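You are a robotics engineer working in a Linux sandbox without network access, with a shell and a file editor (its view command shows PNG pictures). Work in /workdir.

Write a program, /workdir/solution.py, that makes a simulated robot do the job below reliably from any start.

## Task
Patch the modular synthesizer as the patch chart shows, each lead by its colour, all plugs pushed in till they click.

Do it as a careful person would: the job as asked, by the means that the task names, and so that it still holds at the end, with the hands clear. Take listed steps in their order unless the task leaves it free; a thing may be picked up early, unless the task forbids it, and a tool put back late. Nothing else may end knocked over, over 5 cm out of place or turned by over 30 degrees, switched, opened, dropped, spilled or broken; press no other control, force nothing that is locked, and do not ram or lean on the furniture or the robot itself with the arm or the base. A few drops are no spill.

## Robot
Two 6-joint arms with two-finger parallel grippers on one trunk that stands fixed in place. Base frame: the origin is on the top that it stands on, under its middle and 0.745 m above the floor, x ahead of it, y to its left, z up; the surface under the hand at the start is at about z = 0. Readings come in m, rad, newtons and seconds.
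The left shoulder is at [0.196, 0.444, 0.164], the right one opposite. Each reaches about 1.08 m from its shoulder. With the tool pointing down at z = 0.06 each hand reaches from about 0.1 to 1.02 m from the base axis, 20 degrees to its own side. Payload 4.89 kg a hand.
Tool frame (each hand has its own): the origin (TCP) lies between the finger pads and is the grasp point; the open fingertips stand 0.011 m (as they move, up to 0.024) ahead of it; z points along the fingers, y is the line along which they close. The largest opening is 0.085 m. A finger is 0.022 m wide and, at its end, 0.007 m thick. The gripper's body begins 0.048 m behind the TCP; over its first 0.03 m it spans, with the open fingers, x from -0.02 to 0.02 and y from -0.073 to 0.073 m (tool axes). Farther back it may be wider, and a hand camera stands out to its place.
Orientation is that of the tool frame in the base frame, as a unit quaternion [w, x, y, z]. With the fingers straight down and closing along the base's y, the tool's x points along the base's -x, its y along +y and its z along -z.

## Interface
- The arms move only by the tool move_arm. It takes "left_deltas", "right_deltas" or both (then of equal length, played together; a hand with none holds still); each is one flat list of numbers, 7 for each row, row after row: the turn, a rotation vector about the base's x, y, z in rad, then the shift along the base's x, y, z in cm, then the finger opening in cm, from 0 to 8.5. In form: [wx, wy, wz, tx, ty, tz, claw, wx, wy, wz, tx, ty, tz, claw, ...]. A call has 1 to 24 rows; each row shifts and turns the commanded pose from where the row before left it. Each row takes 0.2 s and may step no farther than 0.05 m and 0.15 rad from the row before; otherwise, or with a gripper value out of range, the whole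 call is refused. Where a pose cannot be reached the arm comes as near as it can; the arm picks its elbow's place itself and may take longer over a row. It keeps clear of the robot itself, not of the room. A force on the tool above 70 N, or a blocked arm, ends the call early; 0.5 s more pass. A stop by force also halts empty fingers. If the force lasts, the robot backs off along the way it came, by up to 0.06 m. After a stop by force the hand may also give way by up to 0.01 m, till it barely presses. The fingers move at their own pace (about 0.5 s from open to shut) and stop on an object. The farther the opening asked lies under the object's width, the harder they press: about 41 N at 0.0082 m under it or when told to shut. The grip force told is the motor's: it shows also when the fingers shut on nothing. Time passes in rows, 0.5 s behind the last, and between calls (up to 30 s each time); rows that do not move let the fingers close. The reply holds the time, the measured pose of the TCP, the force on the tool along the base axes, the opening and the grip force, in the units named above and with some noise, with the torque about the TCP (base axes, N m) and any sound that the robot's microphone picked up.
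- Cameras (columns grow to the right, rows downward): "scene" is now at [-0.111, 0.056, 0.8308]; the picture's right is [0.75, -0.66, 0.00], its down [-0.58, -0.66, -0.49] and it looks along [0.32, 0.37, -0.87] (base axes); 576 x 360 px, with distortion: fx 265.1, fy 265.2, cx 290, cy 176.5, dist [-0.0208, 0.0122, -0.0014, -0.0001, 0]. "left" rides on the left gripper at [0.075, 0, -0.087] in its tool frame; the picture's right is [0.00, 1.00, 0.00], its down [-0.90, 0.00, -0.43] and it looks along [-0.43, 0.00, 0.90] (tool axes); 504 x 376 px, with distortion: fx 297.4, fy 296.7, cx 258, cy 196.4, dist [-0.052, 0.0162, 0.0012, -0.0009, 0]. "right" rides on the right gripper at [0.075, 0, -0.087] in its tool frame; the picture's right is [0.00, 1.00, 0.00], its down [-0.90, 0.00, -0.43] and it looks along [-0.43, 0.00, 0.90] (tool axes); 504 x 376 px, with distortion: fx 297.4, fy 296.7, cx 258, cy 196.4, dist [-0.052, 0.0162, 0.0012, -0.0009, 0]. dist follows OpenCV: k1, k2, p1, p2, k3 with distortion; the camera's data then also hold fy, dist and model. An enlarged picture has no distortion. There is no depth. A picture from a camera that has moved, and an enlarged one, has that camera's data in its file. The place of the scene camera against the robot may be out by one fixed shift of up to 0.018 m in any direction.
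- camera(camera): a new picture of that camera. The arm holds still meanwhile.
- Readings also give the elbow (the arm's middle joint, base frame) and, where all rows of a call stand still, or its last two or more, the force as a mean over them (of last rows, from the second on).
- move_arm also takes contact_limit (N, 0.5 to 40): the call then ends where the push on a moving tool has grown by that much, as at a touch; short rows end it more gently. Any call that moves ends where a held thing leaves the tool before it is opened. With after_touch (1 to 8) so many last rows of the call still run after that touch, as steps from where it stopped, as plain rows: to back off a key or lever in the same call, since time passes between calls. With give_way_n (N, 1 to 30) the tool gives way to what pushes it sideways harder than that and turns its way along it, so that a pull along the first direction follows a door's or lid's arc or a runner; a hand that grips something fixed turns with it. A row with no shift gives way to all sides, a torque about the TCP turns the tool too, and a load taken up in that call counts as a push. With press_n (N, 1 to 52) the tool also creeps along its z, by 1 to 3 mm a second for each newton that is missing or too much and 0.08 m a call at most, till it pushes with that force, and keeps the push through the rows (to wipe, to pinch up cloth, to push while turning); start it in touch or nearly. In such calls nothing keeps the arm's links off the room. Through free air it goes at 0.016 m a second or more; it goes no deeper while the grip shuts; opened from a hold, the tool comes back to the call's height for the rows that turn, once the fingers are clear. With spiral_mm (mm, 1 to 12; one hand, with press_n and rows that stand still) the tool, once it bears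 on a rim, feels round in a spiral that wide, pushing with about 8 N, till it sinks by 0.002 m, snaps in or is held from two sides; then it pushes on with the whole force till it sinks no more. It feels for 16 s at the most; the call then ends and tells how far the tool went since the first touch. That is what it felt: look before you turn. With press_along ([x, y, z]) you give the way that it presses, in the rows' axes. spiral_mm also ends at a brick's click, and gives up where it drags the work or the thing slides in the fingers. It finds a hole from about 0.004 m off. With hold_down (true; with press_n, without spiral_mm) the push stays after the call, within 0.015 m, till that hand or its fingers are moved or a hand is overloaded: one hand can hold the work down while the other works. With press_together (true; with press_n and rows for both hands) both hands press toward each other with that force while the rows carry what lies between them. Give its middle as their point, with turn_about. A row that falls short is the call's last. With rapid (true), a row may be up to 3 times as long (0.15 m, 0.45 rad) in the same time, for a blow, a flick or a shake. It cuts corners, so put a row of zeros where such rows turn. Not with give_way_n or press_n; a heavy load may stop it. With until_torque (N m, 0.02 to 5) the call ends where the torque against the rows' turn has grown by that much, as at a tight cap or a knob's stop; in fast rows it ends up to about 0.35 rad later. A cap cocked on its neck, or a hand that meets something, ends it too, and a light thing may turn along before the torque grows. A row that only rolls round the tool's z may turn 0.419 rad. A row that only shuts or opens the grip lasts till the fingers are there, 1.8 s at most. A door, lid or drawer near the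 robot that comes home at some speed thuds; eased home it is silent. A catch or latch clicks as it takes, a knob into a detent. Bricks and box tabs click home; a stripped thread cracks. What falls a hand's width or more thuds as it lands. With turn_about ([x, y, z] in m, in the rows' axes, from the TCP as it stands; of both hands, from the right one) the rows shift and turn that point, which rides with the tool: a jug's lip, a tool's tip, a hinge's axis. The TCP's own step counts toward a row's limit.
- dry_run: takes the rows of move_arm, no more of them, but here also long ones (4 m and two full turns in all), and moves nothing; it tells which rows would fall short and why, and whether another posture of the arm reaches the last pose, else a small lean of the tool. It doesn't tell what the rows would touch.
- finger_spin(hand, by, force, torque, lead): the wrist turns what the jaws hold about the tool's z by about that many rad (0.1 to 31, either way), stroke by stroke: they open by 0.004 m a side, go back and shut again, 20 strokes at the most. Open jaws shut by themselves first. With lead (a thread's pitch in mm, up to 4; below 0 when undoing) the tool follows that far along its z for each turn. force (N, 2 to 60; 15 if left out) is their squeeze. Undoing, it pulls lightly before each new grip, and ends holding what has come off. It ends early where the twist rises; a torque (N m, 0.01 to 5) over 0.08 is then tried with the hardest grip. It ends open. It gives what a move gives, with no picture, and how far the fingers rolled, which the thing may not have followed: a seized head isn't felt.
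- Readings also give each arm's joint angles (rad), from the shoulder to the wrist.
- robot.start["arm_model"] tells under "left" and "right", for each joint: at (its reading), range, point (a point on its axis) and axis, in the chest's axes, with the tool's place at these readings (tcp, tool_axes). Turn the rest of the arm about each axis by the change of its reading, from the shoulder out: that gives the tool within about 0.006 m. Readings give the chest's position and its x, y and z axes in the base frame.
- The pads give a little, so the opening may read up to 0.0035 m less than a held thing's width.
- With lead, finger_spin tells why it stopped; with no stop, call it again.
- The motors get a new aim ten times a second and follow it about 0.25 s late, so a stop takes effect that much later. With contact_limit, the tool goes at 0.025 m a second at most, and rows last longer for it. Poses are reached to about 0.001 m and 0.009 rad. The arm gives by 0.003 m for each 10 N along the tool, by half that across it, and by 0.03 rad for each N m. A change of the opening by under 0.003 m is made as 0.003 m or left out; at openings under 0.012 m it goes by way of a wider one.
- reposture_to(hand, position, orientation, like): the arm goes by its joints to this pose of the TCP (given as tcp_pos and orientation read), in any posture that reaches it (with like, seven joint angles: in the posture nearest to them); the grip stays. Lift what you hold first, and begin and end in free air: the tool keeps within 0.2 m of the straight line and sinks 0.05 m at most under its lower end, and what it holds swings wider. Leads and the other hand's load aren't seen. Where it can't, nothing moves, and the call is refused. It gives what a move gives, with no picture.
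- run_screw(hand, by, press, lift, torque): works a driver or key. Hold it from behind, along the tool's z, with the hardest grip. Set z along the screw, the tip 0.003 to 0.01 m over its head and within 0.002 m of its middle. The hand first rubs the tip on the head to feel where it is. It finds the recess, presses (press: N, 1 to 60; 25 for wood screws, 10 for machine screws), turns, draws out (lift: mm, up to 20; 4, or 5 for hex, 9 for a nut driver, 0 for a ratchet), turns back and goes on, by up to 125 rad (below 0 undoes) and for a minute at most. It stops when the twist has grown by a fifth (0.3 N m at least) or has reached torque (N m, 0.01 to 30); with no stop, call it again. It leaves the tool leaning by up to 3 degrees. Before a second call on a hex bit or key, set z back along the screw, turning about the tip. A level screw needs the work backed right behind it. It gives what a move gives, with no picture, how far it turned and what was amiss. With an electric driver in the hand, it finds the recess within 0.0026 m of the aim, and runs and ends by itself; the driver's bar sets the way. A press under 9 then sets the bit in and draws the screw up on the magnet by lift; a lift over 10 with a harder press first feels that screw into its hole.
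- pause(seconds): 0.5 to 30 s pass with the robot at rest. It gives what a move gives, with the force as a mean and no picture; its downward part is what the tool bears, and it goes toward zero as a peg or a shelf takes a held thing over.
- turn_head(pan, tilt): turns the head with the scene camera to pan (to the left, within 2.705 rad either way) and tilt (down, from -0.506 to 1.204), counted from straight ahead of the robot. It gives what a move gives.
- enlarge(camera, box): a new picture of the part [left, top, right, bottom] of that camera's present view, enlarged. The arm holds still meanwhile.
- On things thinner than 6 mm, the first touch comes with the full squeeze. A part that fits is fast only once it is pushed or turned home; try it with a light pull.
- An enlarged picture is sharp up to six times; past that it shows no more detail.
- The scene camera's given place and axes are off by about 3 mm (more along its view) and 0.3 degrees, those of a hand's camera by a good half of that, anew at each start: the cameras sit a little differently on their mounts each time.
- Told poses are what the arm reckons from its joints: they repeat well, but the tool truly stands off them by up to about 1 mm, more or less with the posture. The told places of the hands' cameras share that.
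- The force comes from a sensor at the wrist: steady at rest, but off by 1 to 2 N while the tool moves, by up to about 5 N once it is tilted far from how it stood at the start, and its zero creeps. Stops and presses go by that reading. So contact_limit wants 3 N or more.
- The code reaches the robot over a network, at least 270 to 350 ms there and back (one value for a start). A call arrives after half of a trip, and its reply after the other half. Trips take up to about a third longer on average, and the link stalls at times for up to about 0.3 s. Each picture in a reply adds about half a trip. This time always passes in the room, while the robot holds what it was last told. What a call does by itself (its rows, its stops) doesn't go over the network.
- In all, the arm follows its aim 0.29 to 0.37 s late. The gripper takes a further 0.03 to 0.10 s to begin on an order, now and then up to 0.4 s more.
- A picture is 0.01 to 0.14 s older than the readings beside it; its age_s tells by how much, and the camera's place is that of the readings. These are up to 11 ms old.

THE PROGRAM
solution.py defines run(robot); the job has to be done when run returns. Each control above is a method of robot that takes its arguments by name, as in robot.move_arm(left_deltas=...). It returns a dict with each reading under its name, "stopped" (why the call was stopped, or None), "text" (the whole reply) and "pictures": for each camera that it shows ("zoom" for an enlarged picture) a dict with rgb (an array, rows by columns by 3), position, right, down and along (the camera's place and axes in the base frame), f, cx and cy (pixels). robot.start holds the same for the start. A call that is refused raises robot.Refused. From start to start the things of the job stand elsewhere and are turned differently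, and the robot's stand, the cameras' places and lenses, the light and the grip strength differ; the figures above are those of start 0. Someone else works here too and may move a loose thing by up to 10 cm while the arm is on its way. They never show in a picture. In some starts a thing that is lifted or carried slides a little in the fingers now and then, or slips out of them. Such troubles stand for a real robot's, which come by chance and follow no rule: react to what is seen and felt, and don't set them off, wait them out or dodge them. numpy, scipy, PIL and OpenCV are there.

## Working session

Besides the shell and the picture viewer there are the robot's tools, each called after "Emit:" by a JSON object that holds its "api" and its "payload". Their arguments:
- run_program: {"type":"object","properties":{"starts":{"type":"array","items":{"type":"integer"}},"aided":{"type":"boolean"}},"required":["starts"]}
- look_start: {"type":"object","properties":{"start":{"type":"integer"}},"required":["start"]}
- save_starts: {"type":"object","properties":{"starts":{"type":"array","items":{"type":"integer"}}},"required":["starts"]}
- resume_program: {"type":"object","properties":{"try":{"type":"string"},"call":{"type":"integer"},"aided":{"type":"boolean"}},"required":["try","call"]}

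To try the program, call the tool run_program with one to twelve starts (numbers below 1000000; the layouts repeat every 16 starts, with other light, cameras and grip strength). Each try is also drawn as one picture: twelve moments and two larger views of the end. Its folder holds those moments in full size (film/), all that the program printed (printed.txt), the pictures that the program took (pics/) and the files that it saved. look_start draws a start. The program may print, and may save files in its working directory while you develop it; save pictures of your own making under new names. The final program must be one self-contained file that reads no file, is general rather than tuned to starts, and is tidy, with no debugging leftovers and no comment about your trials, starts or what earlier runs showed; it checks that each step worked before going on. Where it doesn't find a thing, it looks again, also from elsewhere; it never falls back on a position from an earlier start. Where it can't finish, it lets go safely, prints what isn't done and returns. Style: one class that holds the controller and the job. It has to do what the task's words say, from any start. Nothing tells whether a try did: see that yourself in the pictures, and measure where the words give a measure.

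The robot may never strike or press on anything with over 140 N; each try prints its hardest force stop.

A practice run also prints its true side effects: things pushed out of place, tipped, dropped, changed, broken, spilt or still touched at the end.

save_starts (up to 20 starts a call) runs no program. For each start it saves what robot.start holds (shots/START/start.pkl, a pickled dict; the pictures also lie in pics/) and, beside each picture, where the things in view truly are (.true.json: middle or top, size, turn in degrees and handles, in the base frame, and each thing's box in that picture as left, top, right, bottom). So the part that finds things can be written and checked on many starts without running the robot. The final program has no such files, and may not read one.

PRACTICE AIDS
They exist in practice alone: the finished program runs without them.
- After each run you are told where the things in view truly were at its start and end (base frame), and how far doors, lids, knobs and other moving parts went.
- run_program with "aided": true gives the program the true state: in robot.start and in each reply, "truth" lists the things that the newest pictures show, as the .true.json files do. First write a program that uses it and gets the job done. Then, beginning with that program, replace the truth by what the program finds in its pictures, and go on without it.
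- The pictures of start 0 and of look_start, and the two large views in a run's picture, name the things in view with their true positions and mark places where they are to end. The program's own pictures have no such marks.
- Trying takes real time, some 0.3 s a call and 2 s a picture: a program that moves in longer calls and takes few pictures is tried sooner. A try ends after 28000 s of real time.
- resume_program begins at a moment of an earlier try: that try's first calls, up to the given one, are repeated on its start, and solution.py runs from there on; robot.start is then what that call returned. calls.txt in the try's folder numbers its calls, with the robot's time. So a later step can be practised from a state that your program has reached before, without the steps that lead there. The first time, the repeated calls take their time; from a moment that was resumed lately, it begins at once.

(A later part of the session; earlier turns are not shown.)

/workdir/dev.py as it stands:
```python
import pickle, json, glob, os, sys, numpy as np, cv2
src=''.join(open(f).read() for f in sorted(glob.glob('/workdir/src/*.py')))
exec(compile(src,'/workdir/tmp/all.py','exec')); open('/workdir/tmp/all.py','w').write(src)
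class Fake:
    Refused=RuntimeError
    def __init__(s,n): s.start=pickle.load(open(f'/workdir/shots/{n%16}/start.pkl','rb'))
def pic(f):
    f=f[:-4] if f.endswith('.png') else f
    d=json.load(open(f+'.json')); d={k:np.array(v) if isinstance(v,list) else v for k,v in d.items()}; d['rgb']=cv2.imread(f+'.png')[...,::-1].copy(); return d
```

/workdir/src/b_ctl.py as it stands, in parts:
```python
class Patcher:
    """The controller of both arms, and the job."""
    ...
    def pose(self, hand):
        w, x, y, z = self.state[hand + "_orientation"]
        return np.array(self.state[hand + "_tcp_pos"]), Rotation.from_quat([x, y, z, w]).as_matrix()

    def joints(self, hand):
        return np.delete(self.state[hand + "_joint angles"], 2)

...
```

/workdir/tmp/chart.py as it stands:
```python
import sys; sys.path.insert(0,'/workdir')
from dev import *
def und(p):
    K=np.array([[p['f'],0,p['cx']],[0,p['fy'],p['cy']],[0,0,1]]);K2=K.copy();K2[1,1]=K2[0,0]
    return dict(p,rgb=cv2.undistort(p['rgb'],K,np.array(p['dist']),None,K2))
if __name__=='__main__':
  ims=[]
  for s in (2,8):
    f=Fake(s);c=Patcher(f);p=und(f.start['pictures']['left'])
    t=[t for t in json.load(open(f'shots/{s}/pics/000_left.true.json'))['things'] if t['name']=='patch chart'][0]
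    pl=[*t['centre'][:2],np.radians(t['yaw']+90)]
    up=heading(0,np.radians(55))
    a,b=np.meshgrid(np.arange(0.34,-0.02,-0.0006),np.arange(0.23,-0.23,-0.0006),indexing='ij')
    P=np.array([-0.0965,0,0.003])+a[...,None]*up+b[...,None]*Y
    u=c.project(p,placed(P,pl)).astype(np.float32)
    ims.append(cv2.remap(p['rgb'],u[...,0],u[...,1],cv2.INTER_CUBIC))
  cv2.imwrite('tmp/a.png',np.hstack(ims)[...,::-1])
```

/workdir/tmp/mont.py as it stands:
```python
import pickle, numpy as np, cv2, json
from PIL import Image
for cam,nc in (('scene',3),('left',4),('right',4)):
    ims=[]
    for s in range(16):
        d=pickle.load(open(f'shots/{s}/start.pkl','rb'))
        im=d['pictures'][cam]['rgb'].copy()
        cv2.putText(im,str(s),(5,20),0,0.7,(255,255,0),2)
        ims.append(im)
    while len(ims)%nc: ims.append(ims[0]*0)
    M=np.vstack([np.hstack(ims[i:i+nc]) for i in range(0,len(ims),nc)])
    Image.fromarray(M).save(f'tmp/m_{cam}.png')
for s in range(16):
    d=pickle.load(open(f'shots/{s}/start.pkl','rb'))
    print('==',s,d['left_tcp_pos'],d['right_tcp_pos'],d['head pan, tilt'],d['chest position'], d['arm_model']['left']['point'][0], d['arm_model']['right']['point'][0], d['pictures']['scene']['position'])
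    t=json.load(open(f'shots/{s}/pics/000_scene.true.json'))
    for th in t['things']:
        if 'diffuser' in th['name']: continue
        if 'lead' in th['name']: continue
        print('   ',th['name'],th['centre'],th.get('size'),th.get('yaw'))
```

```bash
cd /workdir && cat exp1.py; echo ------; cat exp3.py; echo -----; cat tmp/t1.py; ls runs runs/010_start6 runs/011_start6; cat shots/6/pics/000_left.true.json | head -c 2500
```

```text
def run(robot):
    c=Patcher(robot); D=frame(-UP,-X)
    c.chart=np.array([0.512,0.398,np.radians(2)])
    c.line('left',np.array([0.30,0.45,0.33]),D)
    sc,pl=c.match_panel(c.look()); c.note(sc,pl); c.synth=pl
    views=[]
    for y,turns in ((0.08,(0,)),(-0.08,(0,)),(0.08,(-1.5,-1.2,-0.9)),(-0.08,(1.5,1.2,0.9))):
        t=placed(np.array([-0.025,y,PANEL_Z]),pl)
        c.note(c.aim(t,0.24,turns,(0,-0.2,0.2))); views.append(c.look(t,0.19))
    c.synth=c.fit_panel(views,pl,0.007,True)
    # touch the panel
    c.grip('left',0.012)
    t=placed(np.array([0.005,0.105,PANEL_Z]),c.synth)
    c.travel('left',t+0.035*UP,frame(-UP,Y)); c.line('left',t+0.015*UP,step=0.001,contact_limit=3); c.tell('panel'); c.call('pause',seconds=0.5); c.tell('panel')
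    c.shift('left',0.1*UP)
    t=np.array([0.25,0.72,0]); c.travel('left',t+0.15*UP,D);c.line('left',t+0.035*UP); c.line('left',t+0.015*UP,step=0.001,contact_limit=3); c.tell('table'); c.call('pause',seconds=0.5); c.tell('table')
    c.shift('left',0.1*UP); c.grip('left',0.03)
    c.look()
    T=c.truth('yellow jack plug'); c.note(T)
    P=np.array(T[0]['centre']); yaw=np.radians(T[0]['yaw']%180); yaw=yaw if yaw<1.57 else yaw-np.pi; a=heading(yaw+np.pi/2); F=P+0.011*a
    R=frame(-UP,a); g=F-0.013*a; g[2]=0.0015+FINGERTIP
    c.travel('left',g+0.05*UP,R); c.look(F,0.08); c.line('left',g); c.grip('left',0); c.tell('grip'); c.look(F,0.06)
    p,R=c.pose('left'); f=R.T@(F-p); ax=R.T@a
    c.shift('left',0.2*UP)
    V=np.array([0.33,0.54,0.26]); a=heading(-np.pi/2,0.15); Rl=frame(np.cross(X,a)*np.sign(np.cross(X,a)@-UP),a)
    c.travel('left',V-Rl@f,Rl); c.look(V,0.06)
    Rr=frame(-a,X); c.grip('right',0.02)
    c.note(c.inverse('right',V+0.08*a,Rr),c.inverse('right',V+0.08*a,frame(-a,-X)))
    c.travel('right',V+0.09*a,Rr); c.tell('r','right'); c.snap('right',V,80)
    c.line('right',V+(0.004+FINGERTIP)*a,step=0.01,contact_limit=5); c.tell('r','right'); c.snap('right',V,80); c.look(V,0.06)
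    c.grip('right',0); c.tell('r','right'); c.tell('l'); c.snap('right',V,80); c.look(V,0.06)
    c.grip('left',0.024); c.tell('r','right'); c.snap('right',V,80)
    cc=Rl[:,2]; ps=[];Rs=[]
    for g in np.radians(np.linspace(90,25,11))[1:]:
        z=a*np.cos(g)+cc*np.sin(g); R=frame(z,a*np.sin(g)-cc*np.cos(g)); s=(np.pi/2-g)/np.radians(65)
        ps.append(V-(0.013+0.006*s)*a-(f[2]*(1-s)+s*(FINGERTIP-0.008))*z);Rs.append(R)
    c.follow('left',ps,Rs); c.tell('l'); c.snap('right',V,80); c.look(V,0.06)
    c.grip('left',0); c.tell('l');c.tell('r','right'); c.snap('right',V,80); c.look(V,0.06)
    c.grip('right',0.02); c.shift('right',0.08*a); c.snap('right',V,80); c.look(V,0.06); c.snap('scene',V,70)
    p,R=c.pose('left'); c.note('inhand',R.T@(V-p),R.T@a, c.truth('yellow jack plug'))
------
def run(robot):
    c=resumed(robot,6); c.chart=np.array([0.512,0.398,np.radians(2)]); c.synth=np.array([0.26365,0.46982,0.25905]); c.eye_error=np.array([0.2981,-0.28,-1.5,0.4637,0.8461,-2.2751])/1000
    f=np.array([0.0083,0.0,0.0336]);a=unit(np.array([0.4195,0,0.9077]))
    c.travel('right',np.array([0.33,0.25,0.3]),c.pose('right')[1])
    J=placed(JACKS[1],c.synth); R=frame(-UP,heading(0.6))@frame(a,X).T
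    c.travel('left',J+0.06*UP-R@f,R); c.look(J,0.15)
    c.line('left',J+0.019*UP-R@f,R); v=c.look(J+0.01*UP,0.05); c.tell('hover')
    pl=c.fit_panel([c.look(J,0.2)],c.synth,0.004); c.note(c.truth('yellow jack plug')[0]['centre'],J)
    for k in range(16):
        c.line('left',J+(0.015-0.0011*k)*UP-R@f,R) if k==0 else c.follow('left',[c.pose('left')[0]-0.0013*UP]+[c.pose('left')[0]-0.0013*UP]*2,[c.pose('left')[1]]*3)
        p,Rr=c.pose('left'); c.note(k,((p+Rr@f-J)*1000).round(1),c.state['left_contact_force'],c.state['left_ft_torque'],[l[:200] for l in c.state["text"].split("\n") if not l.startswith(("left", "right", "chest", "head", "time"))],[k for k in c.state if 'sound' in k])
        if k%4==3: c.look(J+0.01*UP,0.05)
        if c.state['left_contact_force'][2]>35: break
    c.note(c.truth('yellow jack plug')[0])
    c.grip('left',0.022); c.look(J+0.01*UP,0.05); c.shift('left',-0.08*R[:,2]); c.shift('left',0.1*UP); c.look(); c.snap('scene',J,60); c.snap('right')
-----
import sys,time; sys.path.insert(0,'/workdir');sys.path.insert(0,'/workdir/tmp')
from dev import *
from chart import und
for s in (1,2,6,8,10,12,13,15):
    f=Fake(s);c=Patcher(f);p=und(f.start['pictures']['left']);c.set_white(p)
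    T=json.load(open(f'shots/{s}/pics/000_left.true.json'))['things']
    t0=time.time();sc,pl=c.match_modules(p,True);t1=time.time();s2,p2=c.match_modules(p,False)
    g=lambda n:[np.r_[t['centre'][:2],np.radians(t['yaw']+90)] for t in T if t['name']==n][0]
    print(s,round(t1-t0,1),round(sc,2),(pl-g('patch chart')).round(3),round(s2,2),(p2-g('modular synthesizer')).round(3),c.read_chart(p,pl))
    c.synth=g('modular synthesizer');c.chart=g('patch chart')
    print('   ',[(col,round(a[0],2),(a[1]-0.011*a[2]).round(3).tolist()) for col in COLOURS for a in c.spot_plugs([p],col)])
c=Patcher(Fake(6));c.eye_error=np.array([0.2981,-0.28,-1.5,0.4637,0.8461,-2.2751])/1000
ims=[]
for n,fr,ax,held in (('010_start6/pics/043_zoom',[0.3144,0.804,0.006],heading(np.radians(93)),0),('011_start6/pics/091_zoom',[0.2151,0.5555,0.074],-UP,1),('011_start6/pics/118_zoom',[0.2151,0.5555,0.055],-UP,0)):
    v=pic('runs/'+n);R=np.column_stack([v['right'],v['down'],v['along']])@c.eye_axes.T;P=v['position']-R@c.eye;c.pose=lambda h:(P,R)
    t0=time.time();r=c.fit_plug([v],'yellow',np.array(fr),ax,np.diag([0.003,0.0004 if held else 0.003,0.003])@R.T,np.diag([0.01,0.1,0.01] if held else [.1,.1,.1])@R.T,held);print(r,time.time()-t0)
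    pts,nn=c.outline(v,r[1],r[2]);e,fo=c.find_edges(v,'yellow',pts,nn,0.0006)
    if held: fo&=~c.behind_pads(v,pts)
    im=cv2.resize(v['rgb'],None,fx=2,fy=2)[...,::-1].copy()
    for a,b,k in zip(c.project(v,pts),e,fo):
        cv2.circle(im,(a*2+.5).round().astype(int).tolist(),2,(255,0,0) if k else (255,255,0),-1)
    print(dot(e-c.project(v,pts),nn)[fo].round(1))
    ims.append(im[:,300:720])
cv2.imwrite('tmp/a.png',np.hstack(ims))
runs:
002_start1
003_start1
004_start1
005_start1
006_start6
007_start6
008_start6
009_start6
010_start6
011_start6

runs/010_start6:
calls.txt
film
film.png
pics
printed.txt
solution.py

runs/011_start6:
calls.txt
film
film.png
pics
printed.txt
solution.py
{"time_s": 0.0, "things": [{"name": "red synthesizer lead", "centre": [0.091, 0.71, 0.003], "corners": [[0.101, 0.784, 0.006], [0.049, 0.673, 0.002], [0.079, 0.655, 0.002], [0.147, 0.76, 0.006]], "top_z": 0.006}, {"name": "red jack plug", "centre": [0.112, 0.804, 0.006], "size": [0.012, 0.012, 0.05], "yaw": 153.0, "tilt": 90, "foot_top_z": [0.0, 0.012]}, {"name": "yellow synthesizer lead", "centre": [0.346, 0.701, 0.003], "corners": [[0.368, 0.773, 0.006], [0.316, 0.77, 0.006], [0.333, 0.645, 0.002], [0.37, 0.649, 0.002]], "top_z": 0.006, "box": [347, 84, 466, 141]}, {"name": "yellow jack plug", "centre": [0.315, 0.793, 0.006], "size": [0.012, 0.012, 0.05], "yaw": -177.0, "tilt": 90, "foot_top_z": [0.0, 0.012], "box": [463, 81, 508, 94]}, {"name": "yellow jack plug", "centre": [0.367, 0.796, 0.006], "size": [0.012, 0.012, 0.05], "yaw": -176.0, "tilt": 90, "foot_top_z": [0.0, 0.012], "box": [454, 127, 495, 138]}, {"name": "blue synthesizer lead", "centre": [0.1, 0.186, 0.003], "corners": [[0.085, 0.241, 0.002], [0.056, 0.224, 0.002], [0.116, 0.112, 0.006], [0.16, 0.14, 0.006]], "top_z":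 0.006}, {"name": "green synthesizer lead", "centre": [0.343, 0.194, 0.003], "corners": [[0.354, 0.248, 0.002], [0.288, 0.144, 0.006], [0.334, 0.12, 0.006], [0.383, 0.232, 0.002]], "top_z": 0.006, "box": [-9, 95, 26, 148]}, {"name": "modular synthesizer", "centre": [0.265, 0.47, 0.034], "size": [0.332, 0.17, 0.067], "yaw": -75.0, "tilt": 0, "foot_top_z": [0.0, 0.067], "box": [-9, -3, 383, 163]}, {"name": "patch chart", "centre": [0.512, 0.398, 0.133], "size": [0.42, 0.193, 0.265], "yaw": -88.0, "tilt": 0, "foot_top_z": [0.0, 0.265], "box": [-9, 163, 356, 397]}, {"name": "longest diffuser block", "centre": [0.315, -0.075, 0.048], "size": [0.04, 0.04, 0.096], "yaw": -90.0, "tilt": 0, "foot_top_z": [0.0, 0.096]}, {"name": "medium diffuser block", "centre": [0.39, -0.15, 0.026], "size": [0.04, 0.04, 0.052], "yaw": -90.0, "tilt": 0, "foot_top_z": [0.0, 0.052]}, {"name": "long diffuser block", "centre": [0.24, -0.075, 0.037], "size": [0.04, 0.04, 0.074], "yaw": -90.0, "tilt": 0, "foot_top_z": [0.0, 0.074]}, {"name": "medium diffuser block", "centre": [0.315, -0.15, 0.026], "size": [0.04, 0.04, 0.052], "yaw": -90.0, "tilt": 0, "foot_top_z": [0.0, 0.052]}, {"name": "long diffuser block", "centre": [0.39, -0.225, 0.037], "size": [0.04, 0.04, 0.074], "yaw": -90.0, "tilt": 0, "foot_top_z": [0.0, 0.074]}, {"name": "long diffuser block", "centre": [0.24, -0.15, 0.037], "size": [0.04, 0.04
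```

View /workdir/runs/011_start6/film.png

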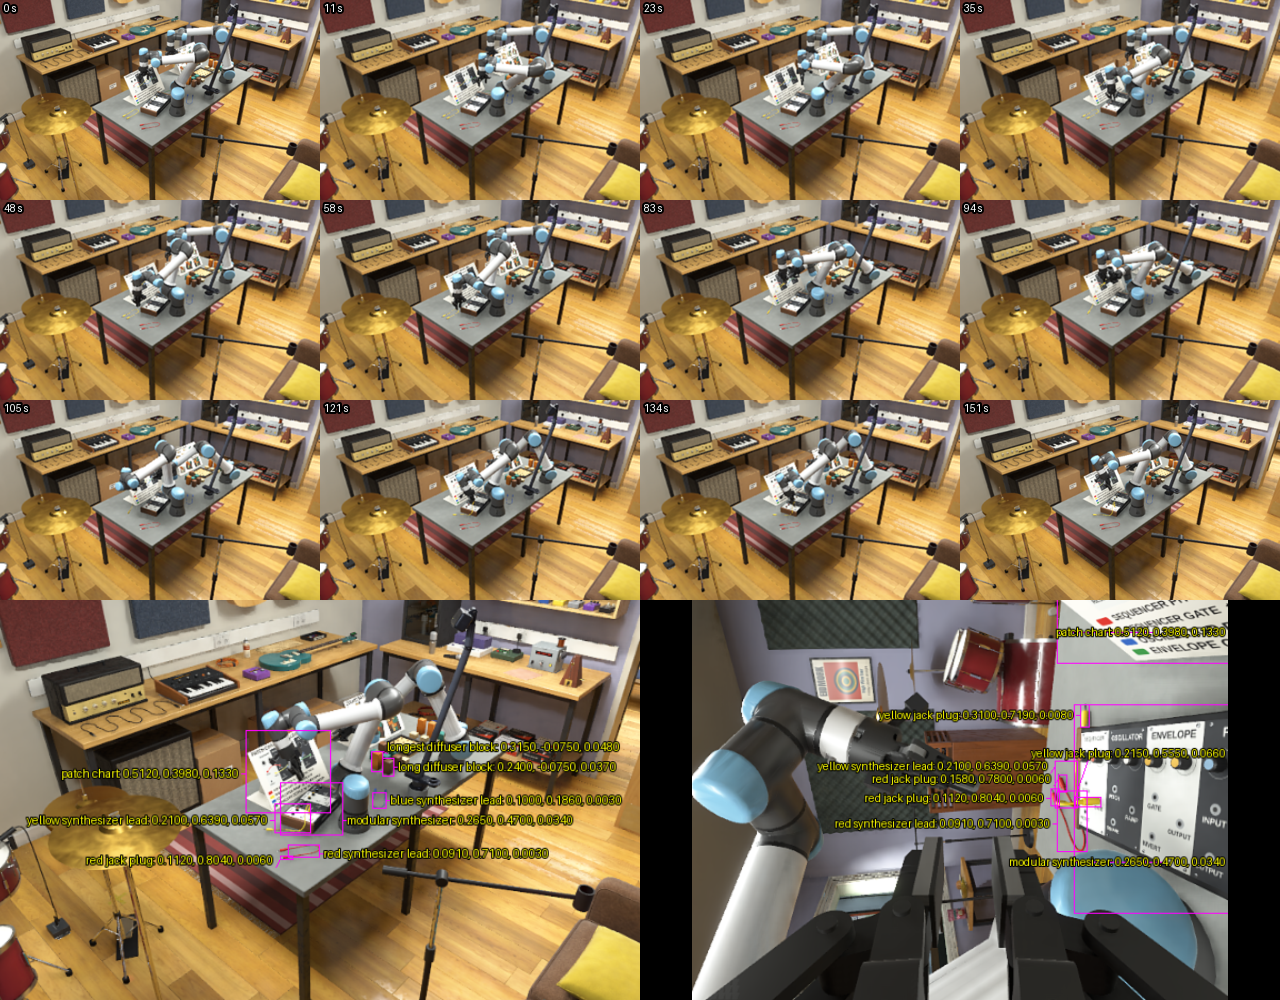

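```bash
cd /workdir && cat runs/010_start6/printed.txt | cut -c1-260 | head -50; cat runs/011_start6/printed.txt | cut -c1-220; ls runs/010_start6/pics runs/011_start6/pics | grep png | tr '\n' ' '; nproc; free -g
```

```text
[2] 0.8875246 [0.2645 0.4675 0.2618]
[5] True
[9] True
[16] True
[26] True
[26] panel [263.717  469.9497 257.2732   0.3862  -0.3224  -2.3883   0.0835   1.2085  -0.6074] 25 25 0.0652
[40] panel [0.2419 0.5731 0.0795] F [-0.6, 0.1, 0.6] T [-0.01, -0.09, 0.03] gap 0.0124 0.0 stopped in row 14 (left hand): the force on the tool changed by as much as was asked; the commanded pose now lies on the row's line, as far along as the tool got {} ["st
[42] panel [0.2419 0.5731 0.0795] F [0.1, 0.2, 0.7] T [-0.04, 0.02, 0.02] gap 0.0124 0.1 None {} []
[53] table [0.2503 0.7201 0.0246] F [0.3, -0.1, 1.0] T [0.02, 0.03, 0.02] gap 0.0124 0.1 stopped in row 13 (left hand): the force on the tool changed by as much as was asked; the commanded pose now lies on the row's line, as far along as the tool got {} ["stop
[54] table [0.2503 0.7201 0.0246] F [0.0, -0.2, 0.8] T [0.03, 0.0, 0.02] gap 0.0124 0.0 None {} []
[57] [{'name': 'yellow jack plug', 'centre': [0.315, 0.793, 0.006], 'size': [0.012, 0.012, 0.05], 'yaw': -177.0, 'tilt': 90, 'foot_top_z': [0.0, 0.012]}, {'name': 'yellow jack plug', 'centre': [0.367, 0.796, 0.006], 'size': [0.012, 0.012, 0.05], 'yaw': -176.0,
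[65] grip [0.3152 0.7907 0.0258] F [-0.2, -0.3, 0.8] T [0.03, -0.03, 0.02] gap 0.0119 36.8 None {} []
[77] [ 0.979   0.9143  1.2333  3.5382  0.9865 -1.6709] [0.979  0.9143 1.2333 3.5382 0.9865 1.4707]
[85] r [0.3292 0.4513 0.2737] F [0.3, 2.7, -0.5] T [0.13, -0.06, -0.03] gap 0.02 0.1 None {} []
[89] r [0.3309 0.5116 0.2645] F [-0.2, 2.4, -0.5] T [0.1, -0.07, -0.1] gap 0.02 0.0 None {} []
[92] r [0.3309 0.5115 0.2642] F [0.2, 2.4, -0.1] T [0.0, -0.06, -0.08] gap 0.0035 32.6 None {} []
[92] l [0.3295 0.5567 0.2773] F [-0.5, 0.8, 1.2] T [-0.12, -0.06, 0.01] gap 0.0119 36.8 None {} []
[94] r [0.3308 0.5115 0.2645] F [0.2, 2.5, -0.1] T [0.02, -0.05, -0.07] gap 0.0035 32.2 None {} []
[98] l [0.3306 0.5748 0.2614] F [-1.8, -2.7, -1.7] T [-0.1, -0.16, 0.34] gap 0.0243 0.0 None {} []
[100] l [0.3303 0.5747 0.2614] F [-2.7, -1.9, -1.7] T [-0.11, -0.17, 0.31] gap 0.0119 36.8 None {} []
[100] r [0.3311 0.5115 0.2644] F [0.9, 2.9, -0.3] T [0.03, -0.06, -0.09] gap 0.0035 32.2 None {} []
[104] inhand [0.0083 0.0006 0.0336] [0.4195 0.0019 0.9077] [{'name': 'yellow jack plug', 'centre': [0.33, 0.551, 0.258], 'size': [0.012, 0.012, 0.05], 'yaw': -89.0, 'tilt': 99, 'foot_top_z': [0.249, 0.268]}, {'name': 'yellow jack plug', 'centre': [0.361, 0.742
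[115] hover [0.2209 0.5593 0.1082] F [0.0, -0.7, 0.5] T [0.05, -0.05, 0.0] gap 0.0116 37.1 ['4.86 times; it has an f, cx and cy of its own']
[115] panel [263.5728 469.127  260.3303] 7 7 0.1059
[115] [0.215, 0.555, 0.086] [0.2151 0.5555 0.055 ]
[118] 0 [-0.5  0.4 14.8] [0.5, -0.5, 1.4] [0.06, -0.04, -0.01] [] []
[119] 1 [-0.4  0.8 14. ] [0.6, -0.7, 1.1] [0.08, -0.02, -0.02] [] []
[121] 2 [-0.5  0.8 13. ] [0.2, -0.9, 0.8] [0.09, -0.05, -0.02] [] []
[122] 3 [-0.5  0.7 12.5] [-0.5, -1.7, 4.5] [0.03, -0.03, -0.01] [] []
[124] 4 [-0.9 -0.2 10.2] [-1.3, -3.6, 2.5] [0.02, -0.1, -0.01] [] []
[126] 5 [-0.6  0.   9.1] [-2.4, -4.2, 3.7] [-0.03, 0.06, -0.01] [] []
[128] 6 [-0.5 -0.3  7.7] [-1.1, -2.5, 3.3] [0.07, -0.06, -0.01] [] []
[129] 7 [-0.5 -0.1  6.9] [-2.5, -3.2, 3.5] [0.03, 0.0, -0.01] [] []
[131] 8 [-0.7 -0.3  5.8] [-1.0, -2.0, 5.7] [-0.03, 0.02, -0.01] [] []
[133] 9 [-0.7 -0.4  5.3] [-1.1, -2.6, 6.6] [0.04, 0.0, -0.02] [] []
[134] 10 [-0.4 -0.3  4.5] [-0.9, -2.8, 8.3] [-0.04, 0.09, -0.01] [] []
[136] 11 [-0.5 -0.2  4. ] [-2.1, -3.3, 10.3] [-0.1, 0.01, 0.02] [] []
[138] 12 [-0.4 -0.3  2. ] [-1.2, -3.8, 9.4] [-0.02, 0.07, -0.02] [] []
[140] 13 [-0.5 -0.2  0.2] [-1.5, -3.8, 8.8] [-0.01, 0.05, -0.02] ['heard: snap'] []
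[141] 14 [-0.5 -0.1 -0.2] [-1.5, -3.9, 9.6] [-0.01, 0.07, -0.02] [] []
[143] 15 [-0.4  0.  -0.2] [-2.5, -5.0, 14.6] [-0.09, 0.08, 0.01] [] []
[143] {'name': 'yellow jack plug', 'centre': [0.215, 0.555, 0.066], 'size': [0.012, 0.012, 0.05], 'yaw': -165.0, 'tilt': 1, 'foot_top_z': [0.041, 0.091]}
000_left.png 000_right.png 000_scene.png 002_zoom.png 005_zoom.png 009_zoom.png 014_zoom.png 019_zoom.png 039_zoom.png 043_zoom.png 047_zoom.png 053_zoom.png 059_zoom.png 062_zoom.png 063_zoom.png 065_zoom.png 066_zoom.png 069_zoom.png 071_zoom.png 072_zoom.png 075_zoom.png 076_zoom.png 079_zoom.png 080_zoom.png 081_zoom.png 082_zoom.png 089_zoom.png 091_zoom.png 092_zoom.png 098_zoom.png 104_zoom.png 110_zoom.png 116_zoom.png 118_zoom.png 121_zoom.png 122_zoom.png 123_right.png 2
               total        used        free      shared  buff/cache   available
Mem:               3           0           3           0           0           3
Swap:              0           0           0
```

```bash
cd /workdir && cat mont.py; P=runs/011_start6/pics; python3 mont.py tmp/a.png 3 0.8 $P/043_zoom.png $P/047_zoom.png $P/053_zoom.png $P/066_zoom.png $P/080_zoom.png $P/089_zoom.png $P/091_zoom.png $P/118_zoom.png $P/121_zoom.png; python3 -c "
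import cv2;print(cv2.imread('$P/091_zoom.png').shape)"; cat $P/091_zoom.json
```

```text
import sys, numpy as np, cv2, glob, os
# usage: mont.py out ncol scale files...
out,nc,sc=sys.argv[1],int(sys.argv[2]),float(sys.argv[3])
ims=[]
for f in sys.argv[4:]:
    im=cv2.imread(f); h,w=im.shape[:2]; k=min(504/w,376/h)*sc
    im=cv2.resize(im,None,fx=k,fy=k,interpolation=cv2.INTER_AREA if k<1 else cv2.INTER_CUBIC)
    c=np.zeros((int(376*sc)+1,int(504*sc)+1,3),np.uint8); c[:im.shape[0],:im.shape[1]]=im
    cv2.putText(c,os.path.basename(f)[:-4],(3,14),0,0.45,(0,0,0),3);cv2.putText(c,os.path.basename(f)[:-4],(3,14),0,0.45,(0,255,255),1); ims.append(c)
while len(ims)%nc: ims.append(ims[0]*0)
cv2.imwrite(out,np.vstack([np.hstack(ims[i:i+nc]) for i in range(0,len(ims),nc)]))
(376, 504, 3)
{"position": [0.3078, 0.6179, 0.1562], "right": [0.565, -0.825, -0.0019], "down": [-0.525, -0.3613, 0.7706], "along": [-0.6366, -0.4344, -0.6373], "f": 1446.4, "cx": 249.6, "cy": 172.0, "age_s": 0.043}[ WARN:0@0.009] global loadsave.cpp:275 findDecoder imread_('runs/011_start6/pics/043_zoom.png'): can't open/read file: check file path/integrity
Traceback (most recent call last):
  File "/workdir/mont.py", line 6, in <module>
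    im=cv2.imread(f); h,w=im.shape[:2]; k=min(504/w,376/h)*sc
                          ^^^^^^^^
AttributeError: 'NoneType' object has no attribute 'shape'
```

View /workdir/tmp/a.png

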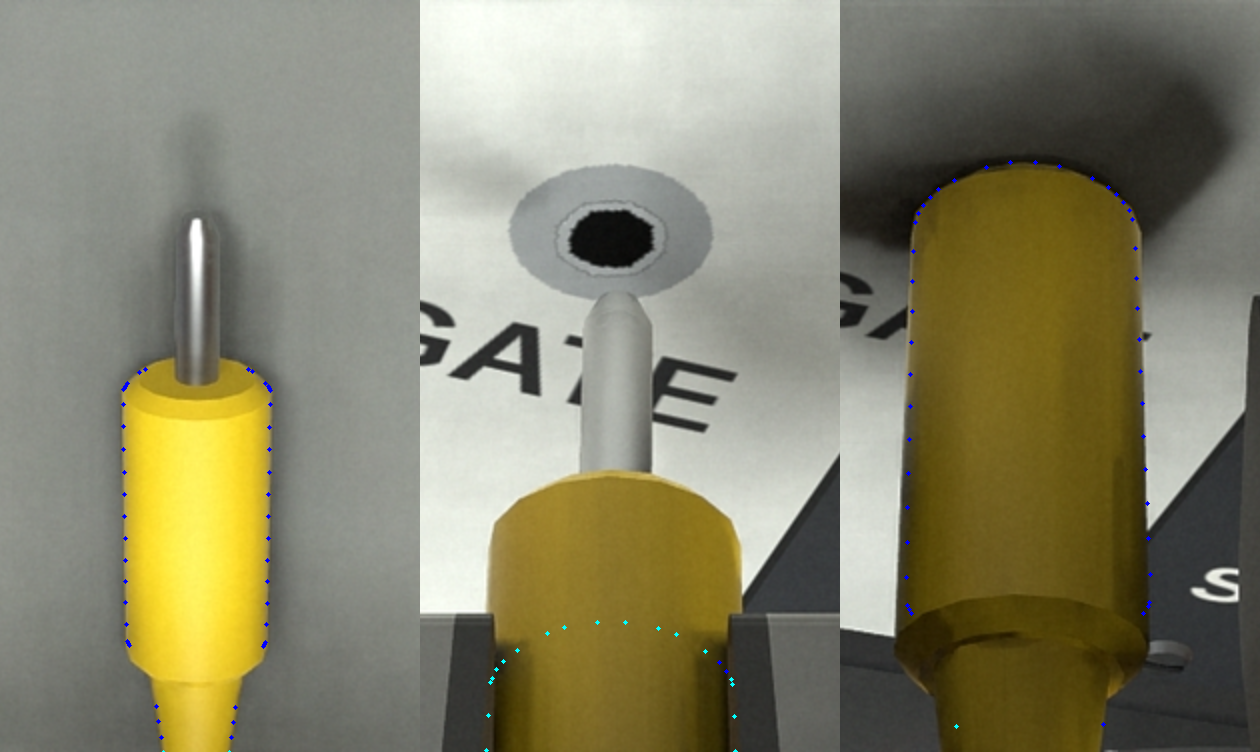

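```bash
cd /workdir && P=runs/010_start6/pics; python3 mont.py tmp/a.png 4 0.7 $P/047_zoom.png $P/053_zoom.png $P/062_zoom.png $P/063_zoom.png $P/066_zoom.png $P/069_zoom.png $P/071_zoom.png $P/072_zoom.png $P/075_zoom.png $P/076_zoom.png $P/079_zoom.png $P/080_zoom.png; python3 - <<'E'
from dev import *
for n in range(16):
    c=Patcher(Fake(n)); print(n,c.pose('left')[0],c.pose('right')[0],c.joints('left').round(2),c.joints('right').round(2))
print(c.limits)
E
```

```text
0 [0.1326 0.7823 0.2876] [0.5525 0.0966 0.2643] [-1.74 -0.35  2.01  1.66  1.57 -1.74] [0.62 0.52 1.12 1.64 1.57 0.62]
1 [0.3418 0.506  0.3359] [0.3805 0.076  0.3657] [-0.77 -0.56  2.    1.44  1.57 -0.77] [0.77 0.2  1.3  1.5  1.57 0.77]
2 [0.4244 0.4689 0.3347] [0.4736 0.0224 0.2679] [-0.51 -0.36  1.89  1.53  1.57 -0.51] [0.6  0.25 1.49 1.74 1.57 0.59]
3 [0.3983 0.4822 0.3284] [0.388  0.0252 0.3338] [-0.58 -0.42  1.95  1.52  1.57 -0.58] [0.69 0.1  1.5  1.6  1.57 0.69]
4 [0.3036 0.7765 0.3578] [0.3846 0.0559 0.3646] [-1.29 -0.19  1.72  1.52  1.57 -1.29] [0.74 0.16 1.35 1.51 1.57 0.74]
5 [0.3509 0.8883 0.2943] [0.3862 0.0452 0.3086] [-1.26  0.11  1.59  1.7   1.57 -1.26] [0.72 0.14 1.51 1.66 1.57 0.72]
6 [0.3633 0.5332 0.265 ] [0.4719 0.0521 0.2874] [-0.78 -0.48  2.14  1.66  1.57 -0.78] [0.64 0.29 1.39 1.68 1.57 0.64]
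7 [0.3493 0.9033 0.2992] [0.4715 0.0529 0.2872] [-1.27  0.14  1.55  1.68  1.57 -1.27] [0.64 0.29 1.39 1.68 1.57 0.64]
8 [0.4313 0.4834 0.2916] [0.3866 0.0355 0.3482] [-0.53 -0.33  1.99  1.66  1.57 -0.53] [0.71 0.12 1.44 1.56 1.57 0.71]
9 [0.3146 0.7873 0.2742] [0.4735 0.0348 0.2659] [-1.27 -0.14  1.89  1.75  1.57 -1.27] [0.61 0.27 1.47 1.74 1.57 0.61]
10 [0.3349 0.4995 0.2839] [0.4728 0.0427 0.2968] [-0.77 -0.6   2.14  1.55  1.57 -0.77] [0.62 0.27 1.39 1.66 1.57 0.62]
11 [0.4436 0.4714 0.2725] [0.4706 0.0619 0.2759] [-0.49 -0.3   2.01  1.71  1.57 -0.49] [0.65 0.31 1.39 1.7  1.57 0.65]
12 [0.3797 0.5279 0.3273] [0.4752 0.0147 0.2938] [-0.74 -0.44  1.96  1.52  1.57 -0.74] [0.58 0.23 1.45 1.68 1.57 0.58]
13 [0.3422 0.5167 0.2994] [0.3877 0.0273 0.3266] [-0.8  -0.56  2.09  1.53  1.57 -0.8 ] [0.7  0.11 1.51 1.62 1.57 0.7 ]
14 [0.3168 0.7904 0.3134] [0.4709 0.0568 0.2606] [-1.26 -0.14  1.79  1.65  1.57 -1.26] [0.65 0.31 1.44 1.74 1.57 0.64]
15 [0.3853 0.5162 0.3029] [0.474  0.0225 0.2917] [-0.7  -0.44  2.02  1.58  1.57 -0.69] [0.6  0.24 1.44 1.68 1.57 0.6 ]
{'left': array([[-2.9671, -1.6581,  0.0349, -1.1519, -2.9671, -3.0543],
       [ 2.9671,  1.9548,  2.8623,  4.7648,  2.9671,  3.0543]]), 'right': array([[-2.9671, -1.6581,  0.0349, -1.1519, -2.9671, -3.0543],
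       [ 2.9671,  1.9548,  2.8623,  4.7648,  2.9671,  3.0543]])}
```

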